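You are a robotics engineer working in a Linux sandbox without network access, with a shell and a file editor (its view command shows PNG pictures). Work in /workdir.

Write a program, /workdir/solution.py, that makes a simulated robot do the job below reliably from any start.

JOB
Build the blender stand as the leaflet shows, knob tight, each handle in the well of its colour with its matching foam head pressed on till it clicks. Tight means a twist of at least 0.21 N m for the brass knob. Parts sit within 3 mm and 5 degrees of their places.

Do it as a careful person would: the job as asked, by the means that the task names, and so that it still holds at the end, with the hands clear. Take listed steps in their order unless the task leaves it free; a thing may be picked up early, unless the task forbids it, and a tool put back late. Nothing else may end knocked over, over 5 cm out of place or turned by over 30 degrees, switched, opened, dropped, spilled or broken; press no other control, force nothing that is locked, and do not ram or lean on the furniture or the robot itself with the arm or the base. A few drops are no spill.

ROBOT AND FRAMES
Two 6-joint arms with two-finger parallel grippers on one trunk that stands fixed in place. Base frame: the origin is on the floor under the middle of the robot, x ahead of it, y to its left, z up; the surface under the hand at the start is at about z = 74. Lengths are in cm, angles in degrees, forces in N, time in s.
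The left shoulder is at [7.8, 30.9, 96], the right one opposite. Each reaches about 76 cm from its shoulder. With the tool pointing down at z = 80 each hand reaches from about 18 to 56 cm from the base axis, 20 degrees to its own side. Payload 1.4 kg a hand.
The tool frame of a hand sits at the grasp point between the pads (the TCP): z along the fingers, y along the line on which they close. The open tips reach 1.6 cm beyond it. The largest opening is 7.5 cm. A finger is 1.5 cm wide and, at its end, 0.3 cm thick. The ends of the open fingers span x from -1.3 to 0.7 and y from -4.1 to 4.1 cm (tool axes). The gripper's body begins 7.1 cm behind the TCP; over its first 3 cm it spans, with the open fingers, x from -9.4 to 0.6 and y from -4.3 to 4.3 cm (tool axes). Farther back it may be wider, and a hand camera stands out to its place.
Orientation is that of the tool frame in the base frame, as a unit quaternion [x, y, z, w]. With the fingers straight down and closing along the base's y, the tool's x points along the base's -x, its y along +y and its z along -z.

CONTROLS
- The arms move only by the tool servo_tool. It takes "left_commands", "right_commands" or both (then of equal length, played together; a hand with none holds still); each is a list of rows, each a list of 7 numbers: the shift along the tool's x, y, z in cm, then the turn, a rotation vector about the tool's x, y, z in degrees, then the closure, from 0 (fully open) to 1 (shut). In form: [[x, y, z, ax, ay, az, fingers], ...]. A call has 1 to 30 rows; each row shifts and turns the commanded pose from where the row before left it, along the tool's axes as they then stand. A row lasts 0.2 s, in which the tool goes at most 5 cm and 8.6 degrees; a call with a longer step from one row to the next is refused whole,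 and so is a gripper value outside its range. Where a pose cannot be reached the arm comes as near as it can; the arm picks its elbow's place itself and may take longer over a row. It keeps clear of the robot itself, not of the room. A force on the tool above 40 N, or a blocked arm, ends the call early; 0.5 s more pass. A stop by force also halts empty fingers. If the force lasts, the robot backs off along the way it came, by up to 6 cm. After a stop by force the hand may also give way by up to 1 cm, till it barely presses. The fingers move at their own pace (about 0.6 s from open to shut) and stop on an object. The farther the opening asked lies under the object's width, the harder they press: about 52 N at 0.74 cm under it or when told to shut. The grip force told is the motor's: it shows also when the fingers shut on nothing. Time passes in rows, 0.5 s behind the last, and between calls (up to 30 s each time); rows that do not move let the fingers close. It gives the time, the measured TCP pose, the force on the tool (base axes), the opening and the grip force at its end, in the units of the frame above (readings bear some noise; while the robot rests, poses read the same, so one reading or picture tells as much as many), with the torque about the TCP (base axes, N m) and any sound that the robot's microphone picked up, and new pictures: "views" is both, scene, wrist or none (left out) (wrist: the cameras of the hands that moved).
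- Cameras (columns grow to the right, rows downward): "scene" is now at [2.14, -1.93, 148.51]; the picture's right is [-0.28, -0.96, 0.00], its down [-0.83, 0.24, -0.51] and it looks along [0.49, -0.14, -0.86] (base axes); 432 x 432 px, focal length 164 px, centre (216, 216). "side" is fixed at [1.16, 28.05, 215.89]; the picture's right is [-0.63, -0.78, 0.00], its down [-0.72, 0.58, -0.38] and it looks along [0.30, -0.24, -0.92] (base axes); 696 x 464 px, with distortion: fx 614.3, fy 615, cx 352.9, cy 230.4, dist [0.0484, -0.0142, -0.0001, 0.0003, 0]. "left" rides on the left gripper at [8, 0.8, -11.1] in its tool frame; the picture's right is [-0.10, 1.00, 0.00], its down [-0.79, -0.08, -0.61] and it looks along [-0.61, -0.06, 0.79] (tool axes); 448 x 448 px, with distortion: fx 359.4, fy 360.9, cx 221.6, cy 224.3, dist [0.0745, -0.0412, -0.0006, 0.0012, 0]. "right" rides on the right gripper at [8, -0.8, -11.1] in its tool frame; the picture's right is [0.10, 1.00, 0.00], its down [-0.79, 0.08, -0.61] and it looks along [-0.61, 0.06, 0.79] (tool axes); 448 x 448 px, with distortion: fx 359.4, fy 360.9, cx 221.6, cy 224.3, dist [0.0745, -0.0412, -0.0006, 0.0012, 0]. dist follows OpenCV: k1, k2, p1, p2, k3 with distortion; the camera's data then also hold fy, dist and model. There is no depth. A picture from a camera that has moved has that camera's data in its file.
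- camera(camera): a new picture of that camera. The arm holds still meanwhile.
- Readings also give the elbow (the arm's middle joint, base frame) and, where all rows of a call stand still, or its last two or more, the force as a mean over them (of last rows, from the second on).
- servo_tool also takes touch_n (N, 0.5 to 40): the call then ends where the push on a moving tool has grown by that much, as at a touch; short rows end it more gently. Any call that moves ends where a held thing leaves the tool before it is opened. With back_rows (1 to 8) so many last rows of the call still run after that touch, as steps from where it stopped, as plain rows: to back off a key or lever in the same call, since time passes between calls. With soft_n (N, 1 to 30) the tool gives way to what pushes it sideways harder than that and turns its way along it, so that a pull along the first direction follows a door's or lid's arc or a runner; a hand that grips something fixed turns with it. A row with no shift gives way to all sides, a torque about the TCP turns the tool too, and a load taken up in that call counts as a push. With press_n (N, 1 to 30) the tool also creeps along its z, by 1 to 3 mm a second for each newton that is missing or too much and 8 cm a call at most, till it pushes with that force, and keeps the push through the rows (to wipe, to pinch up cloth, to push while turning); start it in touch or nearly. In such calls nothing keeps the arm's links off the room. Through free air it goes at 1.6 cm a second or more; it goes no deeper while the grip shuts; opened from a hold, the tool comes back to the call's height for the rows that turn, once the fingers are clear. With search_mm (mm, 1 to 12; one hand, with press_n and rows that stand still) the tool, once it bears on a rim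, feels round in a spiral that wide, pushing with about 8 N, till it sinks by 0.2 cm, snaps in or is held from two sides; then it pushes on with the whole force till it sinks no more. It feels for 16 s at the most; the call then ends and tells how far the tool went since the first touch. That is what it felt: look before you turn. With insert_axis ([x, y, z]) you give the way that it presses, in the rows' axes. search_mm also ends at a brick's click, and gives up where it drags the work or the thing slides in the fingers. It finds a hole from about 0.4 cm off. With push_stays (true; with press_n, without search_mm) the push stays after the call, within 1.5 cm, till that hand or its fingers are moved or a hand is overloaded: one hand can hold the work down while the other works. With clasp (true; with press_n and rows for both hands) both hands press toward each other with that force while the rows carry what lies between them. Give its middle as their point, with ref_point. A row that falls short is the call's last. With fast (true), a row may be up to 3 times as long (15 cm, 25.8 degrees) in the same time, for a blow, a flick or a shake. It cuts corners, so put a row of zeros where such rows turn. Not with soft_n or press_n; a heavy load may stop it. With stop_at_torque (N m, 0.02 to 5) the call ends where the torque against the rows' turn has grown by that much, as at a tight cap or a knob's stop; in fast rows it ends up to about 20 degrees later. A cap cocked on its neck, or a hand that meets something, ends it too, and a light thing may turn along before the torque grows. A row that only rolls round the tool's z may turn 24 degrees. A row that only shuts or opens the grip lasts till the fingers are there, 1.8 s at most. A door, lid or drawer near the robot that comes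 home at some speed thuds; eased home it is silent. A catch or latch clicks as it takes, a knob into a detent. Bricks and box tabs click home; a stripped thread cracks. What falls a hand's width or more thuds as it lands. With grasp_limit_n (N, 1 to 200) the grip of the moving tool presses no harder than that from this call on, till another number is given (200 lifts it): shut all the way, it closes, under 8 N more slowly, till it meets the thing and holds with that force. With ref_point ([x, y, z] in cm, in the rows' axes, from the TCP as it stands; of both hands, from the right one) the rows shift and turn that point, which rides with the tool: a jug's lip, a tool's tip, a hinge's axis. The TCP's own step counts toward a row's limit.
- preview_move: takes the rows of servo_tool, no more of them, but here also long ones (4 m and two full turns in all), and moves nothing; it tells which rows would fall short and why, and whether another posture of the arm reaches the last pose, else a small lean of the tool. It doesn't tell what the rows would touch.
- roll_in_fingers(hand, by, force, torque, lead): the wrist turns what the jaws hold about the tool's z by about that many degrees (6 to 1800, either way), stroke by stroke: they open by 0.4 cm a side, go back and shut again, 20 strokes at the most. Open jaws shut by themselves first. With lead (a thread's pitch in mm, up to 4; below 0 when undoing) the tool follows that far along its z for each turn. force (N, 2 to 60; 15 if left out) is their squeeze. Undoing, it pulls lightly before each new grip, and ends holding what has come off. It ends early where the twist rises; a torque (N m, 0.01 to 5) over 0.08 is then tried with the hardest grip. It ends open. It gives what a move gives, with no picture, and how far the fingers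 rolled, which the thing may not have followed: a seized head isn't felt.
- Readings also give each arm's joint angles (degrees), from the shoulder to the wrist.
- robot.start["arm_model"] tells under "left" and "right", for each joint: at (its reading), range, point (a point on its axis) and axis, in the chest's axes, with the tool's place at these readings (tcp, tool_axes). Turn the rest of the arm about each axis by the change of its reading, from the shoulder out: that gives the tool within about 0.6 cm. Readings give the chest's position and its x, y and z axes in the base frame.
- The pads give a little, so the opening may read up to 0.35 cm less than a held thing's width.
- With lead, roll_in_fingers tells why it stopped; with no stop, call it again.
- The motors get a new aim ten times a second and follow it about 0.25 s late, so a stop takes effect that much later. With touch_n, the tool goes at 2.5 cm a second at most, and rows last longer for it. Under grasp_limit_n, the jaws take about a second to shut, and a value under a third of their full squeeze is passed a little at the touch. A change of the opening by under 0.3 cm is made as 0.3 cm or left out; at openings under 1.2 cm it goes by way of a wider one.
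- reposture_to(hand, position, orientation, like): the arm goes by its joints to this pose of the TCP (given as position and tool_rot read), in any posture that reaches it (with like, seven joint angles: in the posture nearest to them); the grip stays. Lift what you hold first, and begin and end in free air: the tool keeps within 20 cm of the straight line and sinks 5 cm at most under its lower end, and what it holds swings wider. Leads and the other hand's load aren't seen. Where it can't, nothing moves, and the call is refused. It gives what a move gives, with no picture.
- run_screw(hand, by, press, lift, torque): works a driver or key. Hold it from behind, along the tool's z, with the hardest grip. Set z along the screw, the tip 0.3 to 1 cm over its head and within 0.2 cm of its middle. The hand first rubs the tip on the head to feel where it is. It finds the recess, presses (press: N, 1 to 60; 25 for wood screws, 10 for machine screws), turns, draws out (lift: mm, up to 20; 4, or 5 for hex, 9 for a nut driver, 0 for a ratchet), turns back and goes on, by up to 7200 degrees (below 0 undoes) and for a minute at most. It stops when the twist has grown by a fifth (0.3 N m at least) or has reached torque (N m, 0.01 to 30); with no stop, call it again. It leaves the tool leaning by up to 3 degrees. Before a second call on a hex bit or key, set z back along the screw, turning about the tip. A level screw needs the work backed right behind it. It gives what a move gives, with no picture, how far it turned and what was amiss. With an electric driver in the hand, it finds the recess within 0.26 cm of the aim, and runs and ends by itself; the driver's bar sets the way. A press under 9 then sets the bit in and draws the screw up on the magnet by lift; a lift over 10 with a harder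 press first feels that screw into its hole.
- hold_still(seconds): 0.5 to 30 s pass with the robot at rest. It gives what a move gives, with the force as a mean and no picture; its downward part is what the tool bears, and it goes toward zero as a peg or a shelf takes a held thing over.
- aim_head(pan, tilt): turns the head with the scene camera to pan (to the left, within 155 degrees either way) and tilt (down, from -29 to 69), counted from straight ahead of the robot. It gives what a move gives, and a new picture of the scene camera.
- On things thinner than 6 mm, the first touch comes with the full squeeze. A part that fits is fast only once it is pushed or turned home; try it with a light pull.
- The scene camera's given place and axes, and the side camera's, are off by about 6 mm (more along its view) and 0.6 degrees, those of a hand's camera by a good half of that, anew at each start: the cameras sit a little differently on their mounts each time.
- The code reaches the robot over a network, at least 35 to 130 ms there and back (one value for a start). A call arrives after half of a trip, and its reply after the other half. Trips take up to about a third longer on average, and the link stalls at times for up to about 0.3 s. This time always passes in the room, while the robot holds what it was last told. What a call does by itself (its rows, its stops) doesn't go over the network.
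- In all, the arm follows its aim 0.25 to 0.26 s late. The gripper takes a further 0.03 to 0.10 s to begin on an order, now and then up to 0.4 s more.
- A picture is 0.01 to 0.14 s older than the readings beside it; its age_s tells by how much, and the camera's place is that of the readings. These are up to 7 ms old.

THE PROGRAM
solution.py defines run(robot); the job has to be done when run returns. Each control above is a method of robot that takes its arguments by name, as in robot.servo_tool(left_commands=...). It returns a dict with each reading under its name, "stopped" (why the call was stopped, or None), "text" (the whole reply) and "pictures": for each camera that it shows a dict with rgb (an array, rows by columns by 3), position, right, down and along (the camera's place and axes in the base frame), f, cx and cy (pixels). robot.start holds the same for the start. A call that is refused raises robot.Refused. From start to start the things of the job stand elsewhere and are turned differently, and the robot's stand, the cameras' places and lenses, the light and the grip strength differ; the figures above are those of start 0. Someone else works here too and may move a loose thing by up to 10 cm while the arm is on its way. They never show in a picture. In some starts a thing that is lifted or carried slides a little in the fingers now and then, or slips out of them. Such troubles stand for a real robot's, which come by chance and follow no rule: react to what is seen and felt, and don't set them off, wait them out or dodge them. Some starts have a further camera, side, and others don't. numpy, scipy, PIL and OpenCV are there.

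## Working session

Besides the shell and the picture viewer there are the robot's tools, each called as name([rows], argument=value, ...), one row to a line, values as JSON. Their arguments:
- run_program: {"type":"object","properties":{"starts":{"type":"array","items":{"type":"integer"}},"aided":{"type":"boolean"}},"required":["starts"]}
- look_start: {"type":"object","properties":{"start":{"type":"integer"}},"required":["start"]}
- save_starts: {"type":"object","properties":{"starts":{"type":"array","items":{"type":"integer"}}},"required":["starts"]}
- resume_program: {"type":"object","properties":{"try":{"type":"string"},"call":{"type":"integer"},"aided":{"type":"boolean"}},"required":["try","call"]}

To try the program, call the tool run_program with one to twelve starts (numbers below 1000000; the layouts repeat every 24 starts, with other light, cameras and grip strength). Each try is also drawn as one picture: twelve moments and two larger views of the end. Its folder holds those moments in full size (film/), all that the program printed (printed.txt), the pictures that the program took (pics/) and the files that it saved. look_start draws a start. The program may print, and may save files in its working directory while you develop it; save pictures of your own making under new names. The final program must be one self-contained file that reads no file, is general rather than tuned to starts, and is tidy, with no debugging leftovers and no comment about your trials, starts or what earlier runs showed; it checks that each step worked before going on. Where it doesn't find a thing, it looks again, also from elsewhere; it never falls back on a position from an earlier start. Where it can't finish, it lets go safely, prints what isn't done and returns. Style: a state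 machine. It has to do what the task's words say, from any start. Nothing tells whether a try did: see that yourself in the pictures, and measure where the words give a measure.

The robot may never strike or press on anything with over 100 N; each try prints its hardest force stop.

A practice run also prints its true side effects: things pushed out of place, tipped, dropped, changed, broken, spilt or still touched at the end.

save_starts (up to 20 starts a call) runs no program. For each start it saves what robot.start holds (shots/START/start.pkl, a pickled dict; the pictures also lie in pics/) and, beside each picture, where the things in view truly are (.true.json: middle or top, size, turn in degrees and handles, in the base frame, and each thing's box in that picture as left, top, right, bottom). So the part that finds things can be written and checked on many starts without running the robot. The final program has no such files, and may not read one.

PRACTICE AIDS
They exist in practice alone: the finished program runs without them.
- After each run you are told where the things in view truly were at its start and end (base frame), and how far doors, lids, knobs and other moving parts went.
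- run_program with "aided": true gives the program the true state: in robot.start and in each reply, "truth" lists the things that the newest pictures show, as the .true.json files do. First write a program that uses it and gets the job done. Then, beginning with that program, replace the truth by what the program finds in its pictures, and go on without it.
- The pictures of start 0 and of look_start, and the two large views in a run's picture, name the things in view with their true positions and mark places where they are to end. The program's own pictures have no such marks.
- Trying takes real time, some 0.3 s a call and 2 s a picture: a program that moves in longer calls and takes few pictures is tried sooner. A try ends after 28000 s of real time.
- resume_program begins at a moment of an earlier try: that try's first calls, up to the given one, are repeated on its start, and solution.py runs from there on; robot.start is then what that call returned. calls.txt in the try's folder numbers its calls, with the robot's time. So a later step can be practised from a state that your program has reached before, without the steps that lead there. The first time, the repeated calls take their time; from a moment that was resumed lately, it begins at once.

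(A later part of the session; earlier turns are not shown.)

```bash
cd /workdir; cat src/h_arm.py src/i_plan.py
```

```text
# ---------------------------------------------------------------------------------------------- the arms

PLAY = np.array([0.04, 0.25, 0.1, 0.5, 0.42, 0.5])  # how far friction keeps each joint behind its aim
STIFFNESS = np.array([400, 400, 400, 20, 20, 20])  # N m per radian
Load = namedtuple("Load", "part pose")  # a part in a hand, with its pose in the tool's frame


class Trouble(Exception):
    """A step did not work."""


class Stopped(Trouble):
    """The robot ended a move early."""


class Arm:
    """One arm: what it is told, what it reads, and what the calibration adds to its readings."""

    def __init__(self, hand, start):
        self.hand, self.kinematics = hand, Kinematics(hand, start["arm_model"][hand])
        self.offsets, self.gain = np.zeros(6), np.ones(3)
        self.closure, self.load = 0.0, None
        self.note(start)
        self.forget_aim()
        self.told_mount = inverse(self.kinematics.forward(self.read)) @ View(start["pictures"][hand]).pose
        self.mount = self.told_mount

    def note(self, reply):
        def reading(name):
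            return np.array(reply[f"{self.hand}_{name}"], float)

        self.read = self.kinematics.sharpened(self.kinematics.from_reading(reading("joint angles")), reading("position"),
                                              Rotation.from_quat(reading("tool_rot")).as_matrix())
        self.gap = float(reading("finger_gap"))
        self.force = reading("mean force" if f"{self.hand}_mean force" in reply else "wrist_force")
        self.torque = reading("ft_torque")

    def forget_aim(self):
        """The robot aims at where it is."""
        self.aim, self.lead, self.sag = self.read, np.zeros(6), np.zeros(6)
        self.wanted = self.read

    def aims_for(self, angles):
        """What to aim at for the joints to come to some angles, one set after the other."""
        aims = []
        for wanted in angles - self.offsets + self.sag:
            self.lead, self.wanted = np.clip(self.lead + 2 * (wanted - self.wanted), -PLAY, PLAY), wanted
            aims.append(wanted + self.lead)
        return aims

    @property
    def angles(self):
        return self.read + self.offsets

    @property
    def tool(self):
        return self.kinematics.forward(self.angles)

    def shapes(self, whole=True):
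        return hand_shapes(self.tool, self.gap, whole)

    def links(self, angles):
        """The middles of balls, 5 cm in radius, that cover the arm from its elbow to its wrist."""
        elbow, bend, wrist = np.moveaxis(self.kinematics.chain(angles)[1][..., 2:5, :], -2, 0)
        return np.stack([elbow + (bend - elbow) * share for share in np.linspace(0, 1, 6)] + [wrist], -2)

    def own_room(self, angles, balls):
        """The room that balls in the tool's frame and the wrist have from the robot's front bar and the shoulder."""
        tools, joints, _ = self.kinematics.chain(angles)
        x, y, z = np.moveaxis(np.concatenate([apply(tools, balls[:, :3]), joints[..., 3:5, :]], -2), -1, 0)
        post = np.hypot(x - self.kinematics.root[0], y - self.kinematics.root[1])
        room = np.minimum(from_edge(x - 16.5, z - 85.5), from_edge(post - 7, z - 100)) - np.r_[balls[:, 3], 2.2, 2.2]
        return np.minimum(room.min(-1), (angles[..., 1] + 45) / 3)

    def balls(self):
        """Balls that cover the hand and its load, in the tool's frame."""
        balls = hand_balls(self.gap)
        return balls if self.load is None else np.vstack([balls, self.load.part.balls(self.load.pose)])

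    def line(self, start, goal):
        """Joint angles along a straight line of the tool, and their least margin."""
        step = step_to(start, goal)
        count = math.ceil(max(np.linalg.norm(step[:3]) / 1.5, np.linalg.norm(step[3:]) / 4, 1))
        shares = np.arange(count + 1)[:, None] / count
        angles, margins = self.kinematics.solve(start @ pose(shares * step[:3], turn(shares * step[3:])))
        return angles, margins.min()

    def spread(self, knots, shift, angle):
        """Joint angles along a way through knots, so that the tool goes in even steps of at most that size."""
        shares = np.linspace(0, len(knots) - 1, 8 * len(knots) + 24)
        dense = np.transpose([np.interp(shares, np.arange(len(knots)), joint) for joint in np.transpose(knots)])
        tools = self.kinematics.forward(dense)
        steps = inverse(tools[:-1]) @ tools[1:]
        way = np.cumsum(np.r_[0, np.maximum(np.linalg.norm(steps[:, :3, 3], axis=1) / shift,
                                            np.linalg.norm(turn_of(steps[:, :3, :3]), axis=1) / angle) + 1e-9])
        stops = np.linspace(0, way[-1], math.ceil(way[-1]) + 1)
        return np.transpose([np.interp(stops, way, joint) for joint in dense.T])

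    def push(self, force):
        """How far the aim has to lie beyond the joints for the pads to push straight down with a force."""
        levers = np.degrees(self.kinematics.slopes(self.angles, PAD)[1][2]) / 100
        return np.degrees(-force * levers / STIFFNESS)

    def learn(self, goal, tip, share):
        """Allows for a share of what the tool misses of a pose. The big joints make up for a wrist that sticks."""
        change = self.kinematics.solve(goal)[0] - self.angles
        change[3:] -= np.clip(change[3:], -0.15, 0.15)
        tool, slopes = self.kinematics.slopes(self.angles + change, tip)
        change[:3] += np.linalg.solve(slopes[:3, :3], apply(goal, tip) - apply(tool, tip))
        self.sag = self.sag + share * np.clip(change, -2, 2)


class Rig:
    """The robot's two arms and their cameras."""

    def __init__(self, robot):
        self.robot, self.arms = robot, [Arm(hand, robot.start) for hand in HANDS]
        self.said = ""

    def other(self, arm):
        return self.arms[1 - self.arms.index(arm)]

    def call(self, **arguments):
        try:
            reply = self.robot.servo_tool(**arguments)
        except self.robot.Refused as refusal:
            raise Trouble(f"a move was refused ({refusal})") from refusal
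        for arm in self.arms:
            arm.note(reply)
        self.said += reply["text"]
        return reply

    def play(self, arm, aims, rest=2, **options):
        """Takes an arm's aim through some joint angles, a row for each."""
        poses = arm.kinematics.forward([arm.aim, *aims] + [aims[-1]] * rest)
        rows = [[*map(float, step_to(a, b)), arm.closure] for a, b in zip(poses, poses[1:])]
        for first in range(0, len(rows), 30):
            reply = self.call(**{f"{arm.hand}_commands": rows[first:first + 30]}, **options)
            if reply["stopped"]:
                arm.forget_aim()
                raise Stopped(f"the {arm.hand} arm was stopped ({reply['stopped']})")
            if "out of reach" in reply["text"]:
                arm.forget_aim()
                raise Trouble(f"the {arm.hand} arm fell short")
        arm.aim = aims[-1]

    def follow(self, arm, knots, pace=3.0, rest=2):
        """Moves through free air along knots of joint angles, at so many cm a row."""
        self.play(arm, arm.aims_for(arm.spread([arm.angles, *knots], pace, min(2.3 * pace, 6.5))[1:]), rest)
        if rest > 1:
            arm.learn(arm.kinematics.forward(knots[-1]), PAD, 0.6)

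    def straight(self, arm, goal, pace=1.5, rest=2):
        angles, margin = arm.line(arm.tool, goal)
        if margin < -1:
            raise Trouble(f"the {arm.hand} arm can't follow a straight line")
        self.follow(arm, angles[1:], pace, rest)

    def steer(self, arm, goal, tip=PAD, learn=0.3):
        """One short step to a pose. A share of what the tip misses of it is allowed for in the next."""
        aim, = arm.aims_for(arm.kinematics.solve(goal)[0][None])
        self.play(arm, arm.spread([arm.aim, aim], 0.6, 3)[1:])
        arm.learn(goal, tip, learn)

    def grip(self, arm, opening, force=200, rows=3):
        arm.closure = float(np.clip(1 - opening / OPEN, 0, 1))
        self.play(arm, [arm.aim], rows, grasp_limit_n=force)

    def pictures(self, *arms):
        rows = {f"{arm.hand}_commands": [[0, 0, 0, 0, 0, 0, arm.closure]] for arm in arms}
        pictures = self.call(views="wrist", **rows)["pictures"]
        return [pictures[arm.hand] for arm in arms]

    def look(self, *arms):
        """What some hands' cameras see now, with what the hands themselves hide."""
        views = []
        for arm, picture in zip(arms, self.pictures(*arms)):
            views.append(View(picture, arm.gain))
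            views[-1].pose = arm.tool @ arm.mount
        for arm, view in zip(arms, views):
            view.hands = arm.shapes(False) + self.other(arm).shapes()
            view.cover(view.hands)
        return views


# ---------------------------------------------------------------------------------------------- calibration

Shot = namedtuple("Shot", "arm read gap picture")


def sight_plate(shot, rough):
    """The camera's pose as seen from the plate in one picture and the weights of its six errors, or None."""
    view = View(shot.picture)
    plate, score = spot_plate(view, rough[:2, 3] - 7, rough[:2, 3] + 7)
    if score < 3.5:
        return None
    plate = petals_seen(view, plate)
    hand = hand_shapes(shot.arm.kinematics.forward(shot.read), shot.gap, False)
    found = fit([(view, [(POST, plate)] + hand)], PLATE, plate, plate, [2, 2, 2, 5, 5, 5])
    if found.share < 0.6 or found.count < 120:
        return None
    seen, lever = inverse(found.pose) @ view.pose, np.eye(6)
    lever[:3, 3:] = np.radians(np.cross(np.eye(3), seen[:3, 3]))
    spread = found.spread + lever @ np.diag(np.repeat([0.05, 0.12], 3) ** 2) @ lever.T
    return seen, np.linalg.inv(np.linalg.cholesky(spread))


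def calibrate(arms, sightings, rough):
    """Sets the joints' offsets and the cameras' mounts so that all sightings agree on the plate's pose; gives that."""
    start = np.r_[rough[:3, 3], heading(rough[:3, 0]), np.zeros(24)]
    sigma = np.r_[5, 5, 0.05, 10, np.tile([2] * 6 + [0.25] * 3 + [0.3] * 3, 2)]

    def misses(x):
        back, errors, out = inverse(pose(x[:3], about(Z, x[3]))), x[4:].reshape(2, 2, 6), [(x - start) / sigma]
        for shot, seen, weights in sightings:
            offsets, slip = errors[arms.index(shot.arm)]
            camera = shot.arm.kinematics.forward(shot.read + offsets) @ nudged(shot.arm.told_mount, slip)
            out.append(weights @ step_to(pose(), back @ camera @ inverse(seen)))
        return np.concatenate(out)

    x = least_squares(misses, least_squares(misses, start).x, loss="soft_l1", f_scale=2.5).x
    plate = pose(x[:3], about(Z, x[3]))
    for arm, (offsets, slip) in zip(arms, x[4:].reshape(2, 2, 6)):
        arm.offsets, arm.mount = offsets, nudged(arm.told_mount, slip)
        views = [view_of(shot) for shot, _, _ in sightings if shot.arm is arm]
        whites = [sample(view.rgb, pixels)[sample(view.free, pixels) > 0.99]
                  for view in views for pixels in [view.project(apply(plate, ring(3.5, 0, 24)))]]
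        arm.gain = arm.gain * 200 / np.median(np.vstack(whites), 0)
    return plate


def view_of(shot):
    view, tool = View(shot.picture, shot.arm.gain), shot.arm.kinematics.forward(shot.read + shot.arm.offsets)
    view.pose, view.hands = tool @ shot.arm.mount, hand_shapes(tool, shot.gap, False)
    view.cover(view.hands)
    return view


# ---------------------------------------------------------------------------------------------- planning

TRAVEL_HEIGHT = 85.5  # above everything that stands loose on the table
SIGHT_ANGLE = 19.0  # from the tool's axis to the middle of what its camera sees past the fingers
GRID_STEP = 5
GRID = np.arange(-180.0, 180.0, GRID_STEP)
GRIPS = pose(rotation=attitude(GRID[None], GRID[:, None])) @ pose(-PAD)  # by tilt and yaw, about the pads' point
PICK_ROOM, RELEASE_ROOM, PICK_RISE = 1.8, 0.9, 5.0
DETOUR = 6.0  # the cost of setting a part down and taking it anew
Pick = namedtuple("Pick", "cost arm pose grip")  # the part's pose, and the tool's pose in the part's frame


def excess(value, scale):
    return (np.maximum(value, 0) / scale) ** 2


class Planner:
    """Chooses grips, viewpoints and ways that keep clear of what is on the table."""

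    def __init__(self, rig, bench):
        self.rig, self.bench = rig, bench

    def room(self, arm, angles, skip=()):
        """The room that an arm has at each of some joint angles, and the height of its lowest point."""
        other, balls = self.rig.other(arm), arm.balls()
        centres = apply(arm.kinematics.forward(angles), balls[:, :3])
        links = arm.links(angles)
        mine = np.concatenate([centres, links], 1), np.r_[balls[:, 3], [5] * links.shape[1]]
        theirs = other.balls()
        theirs = np.vstack([np.c_[apply(other.tool, theirs[:, :3]), theirs[:, 3]],
                            np.insert(other.links(other.angles), 3, 5, axis=1)])
        apart = cdist(mine[0].reshape(-1, 3), theirs[:, :3]) - theirs[:, 3]
        apart = (apart.min(1).reshape(mine[0].shape[:2]) - mine[1]).min(1)
        room = np.minimum(self.bench.clearance(*mine, skip), np.minimum(apart - 1.5, arm.own_room(angles, balls)))
        return room, (mine[0][..., 2] - mine[1]).min(1)

    def exits(self, arm, tool):
        """Straight ways from a pose up into free air, each with its cost."""
        home, out = unit((arm.kinematics.root - tool[:3, 3]) * [1, 1, 0]), []
        least = min(1.0, arm.kinematics.solve(tool)[1] - 0.3)
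        for rise, back in itertools.product((0, 3, 6, 9, 13, 17), (0, 4, 10)):
            angles, margin = arm.line(tool, shifted(tool, rise * Z + back * home))
            if margin > least:
                room, lowest = self.room(arm, angles)
                if room.min() > min(room[0] - 0.2, 1.0) and room[-1] > 1.2:
                    out.append((rise + 1.5 * back + 4 * max(TRAVEL_HEIGHT - lowest[-1], 0), angles, lowest[-1]))
        return out

    def way_out(self, arm):
        """Joint angles from where an arm is into free air."""
        ways = self.exits(arm, arm.tool)
        if not ways:
            raise Trouble(f"no way out for the {arm.hand} arm")
        return min(ways, key=lambda way: way[0])[1]

    def route(self, arm, goal):
        """Three stretches of joint angles to a pose: up, across and down."""
        pairs = sorted(itertools.product(self.exits(arm, arm.tool), self.exits(arm, goal)),
                       key=lambda pair: pair[0][0] + pair[1][0])
        high = arm.kinematics.solve(pose([34, 18 * SIDE[arm.hand], 102], attitude(-15 * SIDE[arm.hand], 25)))[0]
        for via in ([], [high]):
            for (_, up, first), (_, down, last) in pairs[:10] + pairs[10::6]:
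                across = arm.spread([up[-1], *via, down[-1]], 1.5, 4)
                room, lowest = self.room(arm, across)
                if room.min() > 1.2 and lowest.min() > min(first, last, TRAVEL_HEIGHT) - 0.7:
                    return up, across, down[::-1]
        raise Trouble(f"no free way for the {arm.hand} arm")

    def viewpoints(self, arm, point, distance, slope, yaw_cost=lambda yaws: 0, hiders=(), also=()):
        """Tool poses from which an arm's camera sees a point, the best first, each with its cost.

        The slope is that of the line of sight from straight down. Points named by also have to be unhidden too.
        """
        yaws, slopes, distances = (a.ravel() for a in np.meshgrid(
            np.arange(-150.0, 151, 7.5), np.arange(0.0, 81, 5), distance + np.array([-3, 0, 3, 6, 10, 15, 22])))
        rotations = attitude(yaws, slopes - SIGHT_ANGLE)
        reach = arm.mount[:3, 3] + distances[:, None] * (about(Y, -SIGHT_ANGLE) @ Z)
        tools = pose(point - (rotations @ reach[..., None])[..., 0], rotations)
        angles, margins = arm.kinematics.solve(tools)
        costs = (((slopes - slope) / 12) ** 2 + ((distances - distance) / 5) ** 2 + yaw_cost(yaws)
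                 + excess(12 - margins, 8) + (angles[:, 4] / 70) ** 2 + (angles[:, 5] / 90) ** 2)
        order = np.flatnonzero(margins > 3)
        order, out = order[np.argsort(costs[order])], []
        for first in range(0, len(order), 120):
            batch = order[first:first + 120]
            room, lowest = self.room(arm, angles[batch])
            eyes = (tools[batch] @ arm.mount)[:, :3, 3]
            hidden = sum(np.any([shape.hides(place, spot, eyes, 0.3) for shape, place in hiders] + [room < -99], 0)
                         for spot in [point, *also])
            out += [(costs[i] + 8 * count, tools[i]) for i, count, ok in
                    zip(batch, hidden, (room > 2.5) & (lowest > TRAVEL_HEIGHT - 3)) if ok]
            if out and min(cost for cost, _ in out) < costs[batch[-1]]:
                break
        return sorted(out, key=lambda option: option[0])

    def hold_costs(self, arm, tools, opening, rise, skip):
        """What it costs to come down by rise into each of some tool poses; infinite where it can't be done."""
        angles, margins = arm.kinematics.solve(tools)
        margins = np.minimum(margins, arm.kinematics.solve(shifted(tools, rise * Z))[1])
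        costs, ok = np.full(margins.shape, np.inf), (margins > 1) & (tools[..., 2, 2] < 0.05)
        if ok.any():
            balls = hand_balls(opening)
            room = self.bench.clearance(apply(tools[ok], balls[:, :3]), balls[:, 3], skip)
            room = np.minimum(room, arm.own_room(angles[ok], balls) - 1)
            tilts = np.degrees(np.arccos(-tools[ok][:, 2, 2].clip(-1, 1)))
            costs[ok] = np.where(room > 0, excess(0.9 - room, 0.35) + excess(14 - margins[ok], 7)
                                 + excess(abs(tilts - 22) - 8, 25) + (angles[ok][:, 4] / 45) ** 2
                                 + (angles[ok][:, 5] / 75) ** 2, np.inf)
        return costs

    def seat_costs(self, arm, part, tools):
        """The same for tool poses that hold a part in its seat."""
        drops = part.drop(tools[..., 2, 2])
        return excess(drops, 1.5) + self.hold_costs(arm, shifted(tools, drops[..., None] * Z), part.width + RELEASE_ROOM,
                                                    part.entry + 1, (part.name, *part.mates))

    def seat_table(self, arm, part):
        """The cost of seating a part for each grip on it."""
        table = self.seat_costs(arm, part, self.bench.seat(part) @ pose(part.grip * Z) @ GRIPS)
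        if part.square:
            return np.tile(table.reshape(len(GRID), 4, -1).min(1), 4)
        return table.min(1, keepdims=True) + 0 * GRID

    def free_spots(self, part):
        """Some free places on the mat in easy reach."""
        points = self.bench.level(MAT_TOP + 0.5)[::3, ::3].reshape(-1, 3)
        points = points[self.bench.within_mat(points) > part.radius + 1.5]
        rooms = self.bench.clearance(points[:, None], np.zeros(1), (part.name,), False)
        spots = []
        for middle in ([33, 0], [33, 17], [33, -17]):
            costs = np.linalg.norm(points[:, :2] - middle, axis=1) + 3 * np.maximum(part.radius + 5 - rooms, 0)
            for _ in range(3):
                for spot in spots:
                    costs[np.linalg.norm(points - spot, axis=1) < 4.5] = np.inf
                costs[rooms < part.radius + 1] = np.inf
                if np.isfinite(costs.min()):
                    spots.append(points[costs.argmin()])
        return [np.r_[spot[:2], MAT_TOP] for spot in spots]

    def detours(self, part):
        """For each arm the ways to set a part down, as (spot, slope of its axis, costs by grip tilt and yaw)."""
        arms, out = self.rig.arms, {arm: [] for arm in self.rig.arms}
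        onward = {arm: self.seat_table(arm, part).min(1) for arm in arms}
        spots = self.free_spots(part)

        def tables(spot, height):
            return {arm: self.hold_costs(arm, pose(spot + height * Z) @ GRIPS, part.width + PICK_ROOM, PICK_RISE,
                                         (part.name,)) for arm in arms}

        def sloped(table, slope):
            return np.roll(table, slope // GRID_STEP, 0)

        for spot in spots:
            table = tables(spot, part.grip)
            after = DETOUR + min((table[arm].min(1) + onward[arm]).min() for arm in arms)
            for arm, lean in itertools.product(arms, range(-part.lean, part.lean + 1, GRID_STEP)):
                out[arm].append((spot, lean, sloped(table[arm], lean) + after + (lean / 10) ** 2))
        if part.name == "disc":
            return out
        onward = {arm: np.min([onward[arm]] + [costs.min(1) for _, _, costs in out[arm]], 0) for arm in arms}
        for spot in spots[::2]:
            table = tables(spot, part.radius)
            after = 2 * DETOUR + np.min([np.roll((sloped(table[arm], slope) + onward[arm][:, None]).min(0), half)
                                         for arm in arms for slope, half in ((90, 0), (-90, len(GRID) // 2))], 0)
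            for arm, slope in itertools.product(arms, (80, 90, 100, -80, -90, -100)):
                out[arm].append((spot, slope, sloped(table[arm], slope) + np.roll(after, (slope < 0) * len(GRID) // 2)
                                 + (abs(slope) != 90)))
        return out

    def pick(self, part):
        """The best way to take a part: so that it can be seated at once, or else set down for a better grip."""
        grips = pose(part.grip * Z) @ GRIPS
        costs = [(arm, stance, self.hold_costs(arm, stance @ grips, part.width + PICK_ROOM, PICK_RISE, (part.name,)))
                 for arm in self.rig.arms for stance in part.stances()]

        def best(onward):
            totals = [(table + onward[arm], arm, stance) for arm, stance, table in costs]
            return min((Pick(total.min(), arm, stance, grips.reshape(-1, 4, 4)[total.argmin()])
                        for total, arm, stance in totals), key=lambda choice: choice.cost)

        choice = best({arm: self.seat_table(arm, part) if part.keyed else np.inf for arm in self.rig.arms})
        if choice.cost > DETOUR + 3:
            onward = {arm: np.min([np.full(len(GRID), np.inf)] + [table.min(1) for _, _, table in ways], 0)[:, None]
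                      for arm, ways in self.detours(part).items()}
            choice = min(choice, best(onward), key=lambda option: option.cost)
        if not np.isfinite(choice.cost):
            raise Trouble(f"no way to take the {part.name}")
        return choice

    def put(self, arm):
        """Where to take the part in a hand: its pose there, and whether that is its seat."""
        part, held = arm.load
        places = self.bench.seat(part) @ pose(rotation=about(Z, GRID[::90 // GRID_STEP] if part.square else GRID))
        costs = self.seat_costs(arm, part, places @ inverse(held))
        best = costs.min() if part.keyed else np.inf, places[costs.argmin()], True
        if best[0] > DETOUR + 2:
            tilt = math.degrees(math.atan2(-held[0, 2], -held[2, 2]))
            row = round((tilt + 180) / GRID_STEP) % len(GRID)
            spin = about(Z, -heading(held[1, :3]) + 90)
            for spot, slope, table in self.detours(part)[arm]:
                if table[row].min() < best[0]:
                    rotation = about(Z, GRID[table[row].argmin()]) @ about(Y, slope) @ spin
                    foot = spot - rotation[:, 2] * [1, 1, 0] * part.grip + part.depth(rotation[:, 2]) * Z
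                    best = table[row].min(), pose(foot, rotation), False
        if not np.isfinite(best[0]):
            raise Trouble(f"no way to put the {part.name} down")
        return best[1:]
```

```bash
cd /workdir; cat src/j_scout.py src/j_seat.py
```

```text
# ---------------------------------------------------------------------------------------------- looking around

# places to look at, in the plate's frame on an arm's own side: x, y, distance, slope of the view, its turn outward
SURVEY = ((-17, 12, 38, 20, 0), (-17, 32, 38, 20, 0), (-4, 34, 36, 25, 20), (10, 34, 36, 35, 0), (10, 16, 34, 35, 0),
          (-6, 18, 36, 25, 30))
ROUND_THE_PLATE = ((0, 0, 30, 25, 0), (0, 0, 30, 35, 45), (0, 0, 32, 60, 35), (0, 0, 30, 55, 0), (0, 0, 32, 60, -35),
                   (0, 0, 30, 35, -50))


def parking(arm):
    return pose([26, 45 * SIDE[arm.hand], 103], attitude(30 * SIDE[arm.hand], 10))


def facing(yaw, scale):
    """A cost for the yaws of a camera that should face one way."""
    return lambda yaws: (wrap(yaws - yaw) / scale) ** 2


class Scout:
    """Moves the arms through free air, and finds things with their cameras."""

    def __init__(self, rig, bench, planner):
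        self.rig, self.bench, self.planner = rig, bench, planner

    def go(self, arm, goal, pace=3.0, rest=2):
        up, across, down = self.planner.route(arm, goal)
        self.rig.follow(arm, [*up[1:], *across[1:], *down[1:]], pace, rest)

    def park(self, arm):
        if np.linalg.norm(step_to(arm.tool, parking(arm))) > 5:
            self.go(arm, parking(arm), rest=0)

    def viewpoint(self, arm, *wish):
        options = self.planner.viewpoints(arm, *wish)
        if not options:
            raise Trouble(f"no place for the {arm.hand} camera")
        return options[0][1]

    def look_at(self, arm, *wish):
        self.go(arm, self.viewpoint(arm, *wish), rest=1)
        return self.rig.look(arm)[0]

    def nearest_arm(self, point):
        return min(self.rig.arms, key=lambda arm: np.linalg.norm(arm.kinematics.root - point))

    def sweep(self, stops):
        """Pictures of places beside the plate, from one arm after the other."""
        shots = []
        for arm in self.rig.arms:
            self.park(self.rig.other(arm))
            for x, y, distance, slope, aside in stops:
                point = apply(self.bench.plate, [x, y * SIDE[arm.hand], 0])
                yaw = heading(point - arm.kinematics.root) + aside * SIDE[arm.hand]
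                self.go(arm, self.viewpoint(arm, point, distance, slope, facing(yaw, 20)), rest=1)
                picture = self.rig.pictures(arm)[0]
                shots.append(Shot(arm, arm.read, arm.gap, picture))
        return shots

    def inspect(self, part, rough):
        """Two close looks at where a part should be. Gives its fitted pose, or None if it isn't there."""
        bench, point = self.bench, apply(rough, part.height / 2 * Z)
        arm, hiders = self.nearest_arm(point), bench.hiders((part.name,))
        self.park(self.rig.other(arm))
        distance = 20 + part.radius + 0.7 * part.height
        views = [self.look_at(arm, point, distance, 10, lambda yaws: 0, hiders)]
        first = heading(point - views[0].eye)
        views.append(self.look_at(arm, point, distance, 50, lambda yaws: excess(45 - abs(wrap(yaws - first)), 20), hiders))
        clean = unexplained(bench, views, part)
        options = [polish(bench, clean, part, rough[:3, 3], rough[:3, 2], (0.3, 0.25, 0.1)),
                   search_at(bench, clean, part, point, [0])]
        if slopes_of(part) and max(option[0] for option in options) < 0.85:
            options.append(search_at(bench, clean, part, point, slopes_of(part)))
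        found = max((measure(bench, views, part, pose(foot, swing(Z, axis))) for _, foot, axis in options),
                    key=lambda result: result.share)
        score = likeness(clean, part, found.pose[None, :3, 3], found.pose[None, :3, 2])[0]
        log("inspect", part.name, found.pose[:3, 3], "slope", slope_of(found.pose), "yaw", heading(found.pose[:3, 0]), "share", found.share, found.count, "like", score, [o[0] for o in options])  # dev
        show("inspect", views, part.shape, found.pose)  # dev
        return found.pose if found.share > 0.55 and score > 0.45 else None

    def hunt(self, part, near):
        """Looks for a part round a place, then on the whole table. Gives its fitted pose, or None."""
        if near is not None:
            arm = self.nearest_arm(near)
            self.park(self.rig.other(arm))
            ahead = heading(near - arm.kinematics.root)
            views = [self.look_at(arm, np.r_[near[:2], MAT_TOP], 42, 25, facing(ahead + aside, 25)) for aside in (-45, 0, 45)]
            found = self.verify(part, views, near, 2)
            if found is not None:
                return found
        return self.verify(part, [view_of(shot) for shot in self.sweep(SURVEY + ROUND_THE_PLATE[:1])], None, 4)

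    def verify(self, part, views, near, count):
        """Inspects the likeliest places of a part in some pictures."""
        tried = []
        for score, rough in search(self.bench, unexplained(self.bench, views, part), part, near):
            if score > 0.3 and len(tried) < count and all(np.linalg.norm(rough[:3, 3] - spot) > 2 for spot in tried):
                log("seek", score, rough[:3, 3], slope_of(rough))  # dev
                tried.append(rough[:3, 3])
                found = self.inspect(part, rough)
                if found is not None:
                    return found
        return None


# ---------------------------------------------------------------------------------------------- putting a part in

FLEX = 0.022  # cm that the hand gives, unseen by the joints, for each newton
PITCH = 0.1
PECKS = ((0, 0, 0), (1, 0, 0), (-1, 0, 0), (0, 1, 2), (0, -1, -2), (0, 0, 0), (1.5, 1, -3), (-1.5, 1, 3), (1.5, -1, 3),
         (-1.5, -1, -3))  # where to try a mouth: ahead, to the left (in steps of PECK) and twisted
PECK = 0.12


class Fitter:
    """Guides the part in one hand into its place, while the other hand's camera looks on."""

    def __init__(self, rig, bench, arm, place):
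        self.rig, self.bench, self.arm, self.place = rig, bench, arm, place
        self.part, self.aside = arm.load.part, pose()

    def tool_for(self, rise):
        """The tool's pose that holds the part so high above its place."""
        return shifted(self.place @ self.aside, rise * Z) @ inverse(self.arm.load.pose)

    def rise(self):
        return (self.arm.tool @ self.arm.load.pose)[2, 3] - self.place[2, 3] + FLEX * max(self.arm.force[2] - 2, 0)

    def anchored_views(self, point, hiders=()):
        """Pictures from both hands, set right by the stand, and how many pixels each may still be off."""
        views = self.rig.look(self.arm, self.rig.other(self.arm))
        return views, [0.1 if anchor(self.bench, view, point, hiders) else 4.0 for view in views]

    def sight(self):
        """Looks at the held part and the stand, and notes how the part is held."""
        arm, part, bench = self.arm, self.part, self.bench
        held = (part.shape, arm.tool @ arm.load.pose)
        views, slack = self.anchored_views(self.place[:3, 3] + part.entry * Z, [held])
        if part.kind == "head":
            handle = bench.parts[part.mates[0]]
            found = fit([(view, hiders + [held]) for view, hiders in sights_of(bench, views, handle)], handle.shape,
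                        handle.pose, bench.seat(handle), [0.05, 0.05, 0.1, 1.5, 1.5, 0.01], (6, 4, 2.5, 2), slack)
            log("  handle", step_to(bench.seat(handle), found.pose), found.share, found.count)  # dev
            if found.share > 0.4:
                handle.pose = found.pose
                self.place[:3, 3] = apply(handle.pose, COLLAR_TOP * Z)
        was = arm.tool @ arm.load.pose  # dev
        found = measure_held(bench, arm, views, [0.3, 0.3, 0.3, 3, 4, 3], slack)
        show("sight", views, part.shape, found.pose, bench.hiders())  # dev
        log("  sight: change", step_to(was, found.pose), "share", found.share, found.count, "at", step_to(self.place, found.pose), slack)  # dev

    def lower(self, rise, step, limit=np.inf, learn=0.3):
        """Lowers the part in steps to a height above its place; tells whether it got there without pushing too hard."""
        arm, start, foot = self.arm, self.rise(), self.arm.load.pose[:3, 3]
        for height in np.linspace(start, rise, math.ceil(abs(start - rise) / step) + 1)[1:]:
            self.rig.steer(arm, self.tool_for(height), foot, 0)
            log("   to %.2f" % height, step_to(shifted(self.place, height * Z), arm.tool @ arm.load.pose), "F", arm.force, "T", arm.torque, "rise", self.rise())  # dev
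            if arm.force[2] > limit:
                return False
            if arm.force[2] < 4:
                arm.learn(self.tool_for(height), foot, learn)
        return True

    def enter(self, mouth, depth, limit):
        """Takes the part from above a mouth to a depth in it. Where it is held up there, it tries a little aside."""
        ahead = about(Z, heading(self.place[:3, 3] - self.arm.kinematics.root) - heading(self.place[:3, 0]))
        for count, (x, y, twist) in enumerate(PECKS):
            self.aside = pose(ahead @ [x * PECK, y * PECK, 0], about(Z, twist * self.part.square))
            if count:
                log("  PECK", count)  # dev
                self.lower(mouth + 0.8, 0.6)
                if not (x or y):
                    self.sight()
            if self.lower(mouth + 0.3, 0.3, limit):
                self.lower(mouth - depth - 0.6, 0.25, limit)
            if self.rise() < mouth - depth:
                self.aside = pose(self.aside[:3, 3] / 2)
                return
        raise Trouble(f"the {self.part.name} doesn't go into its place")

    def slide_on(self):
        """Takes a part with a square bore down the post."""
        self.enter(POST_TOP - self.part.seat[2], 0.7, 11)
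        drop = self.part.drop(self.arm.tool[2, 2])
        self.lower(drop if drop else -0.3, 0.6, 12, 0.15)

    def sink(self):
        """Takes a handle through its hole in the disc and into its well."""
        self.enter(self.part.entry, 0.7, 7)
        self.lower(WELL_DEPTH + 0.8, 0.6, 9, 0.15)
        self.enter(WELL_DEPTH, 0.5, 7)
        self.lower(-0.8, 0.3, 6)
        self.sight()  # dev

    def press_on(self):
        """Sets a head on its pin and presses till it clicks."""
        arm, rig = self.arm, self.rig
        self.lower(-0.4, 0.25, 5)
        self.sight()  # dev
        rig.said, base = "", arm.aim
        for force in (4, 8, 12, 16, 20, 25, 30):
            rig.play(arm, arm.spread([arm.aim, base + arm.push(force)], 0.3, 1.5)[1:])
            log("   press", force, step_to(self.place, arm.tool @ arm.load.pose), "F", arm.force, "T", arm.torque, "gap", arm.gap, "rise", self.rise())  # dev
            if "click" in rig.said:
                break
        rig.play(arm, arm.spread([arm.aim, base], 0.3, 1.5)[1:])
        self.sight()  # dev


class Turner:
    """Turns the knob on its stud, stroke by stroke."""

    def __init__(self, rig, planner, arm, tool):
        self.rig, self.arm, self.part = rig, arm, planner.bench.parts["knob"]
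        self.axis, self.tool, self.yaw, self.turned = planner.bench.seat(self.part)[:3, 3], tool, 0.0, 0.0
        yaws = np.arange(-90.0, 91, 5)
        tools = self.tools(yaws)
        free = planner.hold_costs(arm, tools, self.part.width + RELEASE_ROOM, 0, ("knob", *self.part.mates)) < 7
        blocked = np.r_[-95, yaws[~free & (yaws != 0)], 95]
        self.end, self.start = blocked[blocked < 0].max() + 5, blocked[blocked > 0].min() - 5
        log("  turner", self.start, self.end)  # dev
        if self.start - self.end < 10:
            raise Trouble("no room to turn the knob")

    def tools(self, yaws):
        return pose(self.axis - self.turned / 360 * PITCH * Z, about(Z, yaws)) @ pose(-self.axis) @ self.tool

    def swing(self, yaw, step, **options):
        yaws = np.linspace(self.yaw, yaw, math.ceil(abs(yaw - self.yaw) / step) + 2)[1:]
        knots = self.arm.spread([self.arm.angles, *self.arm.kinematics.solve(self.tools(yaws))[0]], 1.0, step)
        try:
            self.rig.play(self.arm, self.arm.aims_for(knots[1:]), **options)
        finally:
            self.yaw = turn_of(self.arm.tool[:3, :3] @ self.tool[:3, :3].T)[2]

    def twist(self):
        """The torque against the turn, about the stud."""
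        return self.arm.torque[2] + np.cross((self.arm.tool[:3, 3] - self.axis) / 100, self.arm.force)[2]

    def regrip(self, force):
        self.rig.grip(self.arm, self.part.width + RELEASE_ROOM, rows=1)
        self.swing(self.start, 7)
        for share in (0.7, 0.4):
            self.arm.learn(self.tools(self.start), PAD, share)
            self.rig.steer(self.arm, self.tools(self.start), learn=0)
        self.rig.grip(self.arm, 0, force, rows=1)

    def stroke(self, torque):
        """Turns on till the stroke ends; tells whether the twist has grown by a torque before that."""
        start, tight = self.yaw, False
        try:
            self.swing(self.end, 6, stop_at_torque=torque)
        except Stopped:
            tight = True
        self.turned += start - self.yaw
        log("  stroke", self.turned, tight, "twist", self.twist(), "F", self.arm.force, "miss", step_to(self.tools(self.yaw), self.arm.tool), "gap", self.arm.gap)  # dev
        return tight
```

```bash
cd /workdir; cat src/k_job.py dev/tail.py build.py lg.sh dev/rp.py dev/replay.py
```

```text
# ---------------------------------------------------------------------------------------------- the job

STEPS = ("spacer", "disc", "sleeve", "knob", "handle", "head")
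PATIENCE = 6  # troubles with one part before it is given up


class Job:
    """The state machine. Each state is a method that returns the next one."""

    def __init__(self, robot):
        self.robot, self.rig = robot, Rig(robot)
        self.bench = self.planner = self.scout = None
        self.part = self.choice = self.arm = self.fitter = None
        self.troubles, self.reviews = Counter(), 0

    def run(self):
        state = self.survey
        while state:
            log("--", state.__name__, self.part.name if self.part else "")  # dev
            try:
                state = state()
            except Trouble as trouble:
                print(f"Trouble: {trouble}.")
                log("TROUBLE", trouble)  # dev
                self.troubles[self.part] += 1
                state = self.recover if self.troubles[self.part] < 2 * PATIENCE else None

    # ------------------------------------------------------------------ finding things

    def survey(self):
        """Finds the plate, calibrates the arms on it and maps the table."""
        for arm in self.rig.arms:
            self.rig.follow(arm, [arm.kinematics.solve(parking(arm))[0]], rest=0)
        scene = View(self.robot.aim_head(pan=0, tilt=55)["pictures"]["scene"])
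        rough, _ = spot_plate(scene, (25, -35), (75, 35))
        bench = self.bench = Bench(rough)
        self.planner = Planner(self.rig, bench)
        self.scout = Scout(self.rig, bench, self.planner)
        shots = self.scout.sweep(SURVEY + ROUND_THE_PLATE)
        sightings = [(shot, *seen) for shot in shots for seen in [sight_plate(shot, rough)] if seen]
        bench.plate = calibrate(self.rig.arms, sightings, rough)
        log("plate", self.bench.plate[:3, 3], heading(self.bench.plate[:3, 0]), len(sightings), [a.offsets for a in self.rig.arms])  # dev
        take_stock(bench, [view_of(shot) for shot in shots])
        return self.choose

    def choose(self):
        """The next part of the leaflet's first open step: far seats first, and what gave trouble last."""
        todo = [part for part in self.bench.parts.values() if not part.seated]
        if not todo:
            return self.review
        part = self.part = min(todo, key=lambda p: (STEPS.index(p.kind), self.troubles[p] // 2, -self.bench.seat(p)[0, 3]))
        if self.part.name in SKIP: self.part.seated = True; return self.choose  # dev
        if self.part.kind == STOP: return None  # dev
        return self.locate if self.troubles[part] < PATIENCE else self.finish

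    def locate(self):
        part = self.part
        found = None if part.pose is None else self.scout.inspect(part, part.pose)
        if found is None:
            part.lose()
            found = self.scout.hunt(part, part.last_seen)
        if found is None:
            self.troubles[part] += 1
            raise Trouble(f"the {part.name} is nowhere to be seen")
        part.pose, part.keyed = found, not part.square or slope_of(found) < 25
        return self.approach

    # ------------------------------------------------------------------ taking a part

    def approach(self):
        part = self.part
        choice = self.choice = self.planner.pick(part)
        arm = self.arm = choice.arm
        part.pose = choice.pose
        log("pick", arm.hand, "cost", choice.cost, "angles", arm.kinematics.solve(choice.pose @ choice.grip)[0], "tilt", angle_between((choice.pose @ choice.grip)[:3, 2], -Z))  # dev
        self.scout.park(self.rig.other(arm))
        self.rig.grip(arm, part.width + PICK_ROOM, rows=0)
        self.scout.go(arm, shifted(part.pose @ choice.grip, PICK_RISE * Z))
        views = self.rig.look(arm)
        found = fit(sights_of(self.bench, views, part), part.known_shape, part.pose, pose(part.middle),
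                    [0.2, 0.2, 0.05, 0.5, 0.5, 0.5], (10, 6, 3, 2))
        log("hover", found.pose[:3, 3] - part.pose[:3, 3], "share", found.share, found.count)  # dev
        show("hover", views, part.shape, found.pose)  # dev
        if found.share < 0.45:
            raise Trouble(f"the {part.name} isn't where it was")
        part.pose = found.pose
        return self.grasp

    def grasp(self):
        part, arm, rig = self.part, self.arm, self.rig
        tool = part.pose @ self.choice.grip
        rig.straight(arm, shifted(tool, 1.2 * Z))
        rig.steer(arm, shifted(tool, 0.6 * Z))
        rig.steer(arm, tool)
        before = arm.tool  # dev
        rig.grip(arm, 0)
        log("grasp: miss", step_to(before, tool), "gap", arm.gap, "of", part.width, "force", arm.force, "moved", step_to(before, arm.tool))  # dev
        if not part.fills(arm.gap):
            raise Trouble(f"the fingers missed the {part.name}")
        arm.load = Load(part, inverse(arm.tool) @ part.pose)
        part.lose()
        rig.straight(arm, shifted(arm.tool, PICK_RISE * Z))
        return self.heft

    def heft(self):
        """Sees how the part lies in the fingers."""
        views = self.rig.look(self.arm)
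        was = self.arm.tool @ self.arm.load.pose  # dev
        found = measure_held(self.bench, self.arm, views, [0.15, 0.15, 0.15, 2, 3, 2])
        log("held", step_to(was, found.pose), "share", found.share, found.count)  # dev
        show("held", views, self.part.shape, found.pose)  # dev
        return self.carry

    def carry(self):
        part, arm, bench = self.part, self.arm, self.bench
        place, to_seat = self.planner.put(arm)
        if to_seat and part.kind == "handle":
            holes = apply(bench.parts["disc"].pose, [well(colour) for colour in COLOURS])
            place[:2, 3] = (place[:2, 3] + holes[cdist(holes, [place[:3, 3]]).argmin(), :2]) / 2
        fitter = self.fitter = Fitter(self.rig, bench, arm, place)
        log("put", to_seat, place[:3, 3], "angles", arm.kinematics.solve(fitter.tool_for(0))[0], "tilt", angle_between(fitter.tool_for(0)[:3, 2], -Z))  # dev
        observer, mouth = self.rig.other(arm), place[:3, 3] + part.entry * Z
        self.scout.park(observer)
        self.scout.go(arm, fitter.tool_for(part.entry + 2 if to_seat else 4), pace=2.0)
        if not to_seat:
            return self.set_down
        ahead = heading(mouth - (arm.tool @ arm.mount)[:3, 3])
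        hiders = hand_shapes(fitter.tool_for(part.entry), arm.gap) + bench.hiders(part.mates)[2:]
        viewpoint = self.scout.viewpoint(observer, mouth, 27, 68, lambda yaws: excess(abs(abs(wrap(yaws - ahead)) - 90) - 15, 18),
                                         hiders, [mouth + 0.8 * Z])
        log("observer", wrap(heading(mouth - (viewpoint @ observer.mount)[:3, 3]) - ahead), (viewpoint @ observer.mount)[:3, 3] - mouth)  # dev
        self.scout.go(observer, viewpoint)
        return self.align

    def set_down(self):
        """Puts the part on the mat, to take it anew."""
        self.fitter.lower(-0.4, 0.4, 6)
        self.part.pose = self.arm.tool @ self.arm.load.pose
        self.let_go(PICK_RISE)
        return self.locate

    # ------------------------------------------------------------------ putting it in

    def align(self):
        for rise in (1.4, 0.5):
            self.fitter.lower(self.part.entry + rise, 0.3, 12)
            self.fitter.sight()
        return self.screw_on if self.part.kind == "knob" else self.seat

    def seat(self):
        fitter = self.fitter
        {"handle": fitter.sink, "head": fitter.press_on}.get(self.part.kind, fitter.slide_on)()
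        return self.release

    def screw_on(self):
        part, arm, fitter = self.part, self.arm, self.fitter
        fitter.enter(part.entry, 0.2, 5)
        fitter.aside = pose()
        turner = Turner(self.rig, self.planner, arm, fitter.tool_for(fitter.rise() - 0.1))
        self.rig.grip(arm, 0, 15, rows=1)
        while not turner.stroke(0.2):
            if turner.turned > 3600:
                break
            turner.regrip(15)
        KNOB_TEST(self, turner)  # dev
        return self.release

    def let_go(self, rise):
        arm = self.arm
        self.rig.grip(arm, self.part.width + RELEASE_ROOM)
        arm.load = None
        self.rig.straight(arm, shifted(arm.tool, rise * Z))

    def release(self):
        part = self.part
        top = STUD_TOP - part.seat[2] if part.square else part.height
        self.let_go(top + 1.8 - part.grip - self.fitter.rise())
        part.pose = self.fitter.place
        return self.check

    def check(self):
        part = self.part
        views, slack = self.fitter.anchored_views(apply(part.pose, part.grip * Z))
        part.seated = confirm(self.bench, views, part, slack)
        if not part.seated:
            raise Trouble(f"the {part.name} isn't in its place")
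        return self.choose

    # ------------------------------------------------------------------ troubles and the end

    def recover(self):
        """Goes on with a part that is still in the hand; else opens the hand and starts that part anew."""
        if self.scout is None:
            return self.survey
        arm = self.arm
        if arm is not None and arm.load is not None:
            if self.part.fills(arm.gap):
                self.rig.follow(arm, self.planner.way_out(arm)[1:], 1.5)
                return self.heft
            arm.load, self.part.last_seen = None, apply(arm.tool, PAD)
        if arm is not None:
            self.rig.grip(arm, max(arm.gap, self.part.width + RELEASE_ROOM))
        return self.choose

    def review(self):
        return self.finish

    def finish(self):
        for arm in self.rig.arms:
            self.scout.park(arm)
        undone = [part.name for part in self.bench.parts.values() if not part.seated]
        print(f"Not done: {', '.join(undone)}." if undone else "The stand is built.")


def run(robot):
    Job(robot).run()


import pickle, os, re, time, traceback
np.set_printoptions(precision=2, suppress=True, linewidth=200)
DEV = {"n": 0, "t0": time.process_time(), "show": None}
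def _f(a):
    if isinstance(a, (float, np.floating)): return "%.2f" % a
    if isinstance(a, (list, tuple)): return "[" + " ".join(_f(x) for x in a) + "]"
    if isinstance(a, np.ndarray): return "[" + " ".join(_f(float(x)) for x in a.ravel()) + "]"
    return str(a)
def log(*a):
    if DEV.get("file"): print("%4d" % DEV["n"], *map(_f, a), file=DEV["file"], flush=True)
    else: print("%4d" % DEV["n"], *map(_f, a))
def show(tag, views, shape, place, others=()):
    if DEV["show"]: DEV["show"](tag, views, shape, place, others)
class Recorder:
    def __init__(s, robot):
        s.robot, s.start, s.Refused, s.log = robot, robot.start, robot.Refused, []
        s.keep("start", {}, robot.start)
    def keep(s, name, kw, r):
        r = dict(r); r["pictures"] = {c: {k: v for k, v in p.items() if k != "rgb"} for c, p in (r.get("pictures") or {}).items()}
        s.log.append((name, kw, r))
    def __getattr__(s, name):
        def call(**kw):
            r = getattr(s.robot, name)(**kw); DEV["n"] += 1; s.keep(name, kw, r)
            extra = [l for l in r["text"].split("\n") if not re.match(r"(t:|left|right|chest|head pan)", l)]
            if extra or r["stopped"]: log("   TEXT", r["stopped"], extra)
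            return r
        return call
def run(robot):
    rec = Recorder(robot); DEV["file"] = open("log.txt", "w")
    import builtins; globals()["print"] = lambda *a, **k: builtins.print(*a, **k) if k else log("PRINT", *a)
    try:
        job = Job(rec); DEV["job"] = job; job.run()
    except Exception:
        log("CRASH", traceback.format_exc()); builtins.print("CRASH")
    finally:
        log("cpu", time.process_time() - DEV["t0"], "sim", rec.log[-1][2]["t"])
        pickle.dump(rec.log, open("log.pkl", "wb"))
import sys,glob,re
# build.py final | build.py dev [extra python lines...]
src=''.join(open(f).read() for f in sorted(glob.glob('/workdir/src/*.py')))
if sys.argv[1]=='final': out=''.join(l for l in src.splitlines(True) if not l.rstrip().endswith('# dev'))
else: out=src+'\nSKIP,STOP,LAX=(),None,False\n'+open('/workdir/dev/tail.py').read()+'\n'+'\n'.join(open(a).read() if a.endswith('.py') else a for a in sys.argv[2:])+'\n'
compile(out,'solution.py','exec'); open('/workdir/solution.py','w').write(out); print(len(out.splitlines()),'lines')
#!/bin/bash
# lg.sh RUN first last [all]
awk -v a=$2 -v b=$3 '$1>=a && $1<=b' runs/$1/log.txt | if [ -z "$4" ]; then grep -v "^ *[0-9]* *to \|-- \|^ *[0-9]* found"; else cat; fi | cut -c1-${W:-190}
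from replay import *
import lib
exec(open('x2.py').read(),vars(lib))
a=sys.argv; replay('/workdir/runs/'+a[1],int(a[2]),int(a[3]),a[4].split(',') if len(a)>4 else None,quiet=True)
"""replay.py RUN [first last]: runs the current source on a recorded try; draws the fits of calls first..last into v/show.png"""
from lib import *
import lib
class End(BaseException): pass
class Replay:
    class Refused(Exception): pass
    def __init__(s,run,last=10**9):
        s.run=run; s.L=pickle.load(open(run+'/log.pkl','rb')); s.num=dict(zip([i for i,l in enumerate(s.L) if l[2]['pictures']],sorted({int(os.path.basename(f).split('_')[0]) for f in glob.glob(run+'/pics/*.png')}))); s.i=0; s.last=last; s.start=s.get(0)
    def get(s,i):
        r=dict(s.L[i][2]); r['pictures']={c:dict(p,rgb=cv2.imread('%s/pics/%03d_%s.png'%(s.run,s.num[i],c))[...,::-1].copy()) for c,p in r['pictures'].items()}
        return r
    def __getattr__(s,name):
        def call(**kw):
            s.i+=1
            if s.i>=len(s.L) or s.i>s.last: raise End()
            n,k,_=s.L[s.i]
            if n!=name or set(k)!=set(kw): print('DIVERGED at',s.i); raise End()
            DEV['n']=s.i; return s.get(s.i)
        return call
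def overlay(view,shape,place,others=(),half=3.2,size=330):
    c=apply(place,np.mean([p.middle for p in shape.pieces],0)); half=max(half,max(p.radius+np.linalg.norm(apply(place,p.middle)-c) for p in shape.pieces)*1.15)
    px=view.project(c); k=size/2/(half*view.focal[0]/np.linalg.norm(c-view.eye))
    M=np.array([[-k,0,size/2+k*px[0]],[0,-k,size/2+k*px[1]]])
    im=cv2.warpAffine(np.clip(view.rgb,0,255).astype(np.uint8)[...,::-1].copy(),M,(size,size),flags=cv2.INTER_CUBIC)
    for sh,pl,col in [(s,p,(0,255,255)) for s,p in others]+[(shape,place,(255,0,255))]:
        for pts,_,_,_ in sh.marks(view,pl,view.hands+[(s,p) for s,p in list(others)+[(shape,place)] if s is not sh]):
            for q in view.project(apply(pl,pts))@M[:,:2].T+M[:,2]: cv2.circle(im,tuple(np.rint(q).astype(int).tolist()),1,col,-1)
    return im
def replay(run,first=0,last=10**9,tags=None,quiet=False,out='/workdir/v/show.png',cols=5):
    ims=[]
    def sh(tag,views,shape,place,others):
        if DEV['n']>=first and (tags is None or tag in tags):
            for v in views:
                im=overlay(v,shape,place,others); cv2.putText(im,'%d %s'%(DEV['n'],tag),(3,14),0,.5,(0,0,255),2); ims.append(im)
    DEV['show']=sh; job=Job(Replay(run,last)); DEV['job']=job
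    g=vars(lib); old=g['log']; g['log']=lambda *a: old(*a) if DEV['n']>=first and not quiet else None
    try: job.run()
    except End: pass
    g['log']=old
    if ims: mont(ims[:30],cols,out)
    return job
if __name__=='__main__':
    a=sys.argv; replay('/workdir/runs/'+a[1],int(a[2]) if len(a)>2 else 0,int(a[3]) if len(a)>3 else 10**9,a[4].split(',') if len(a)>4 else None,quiet=True)
```

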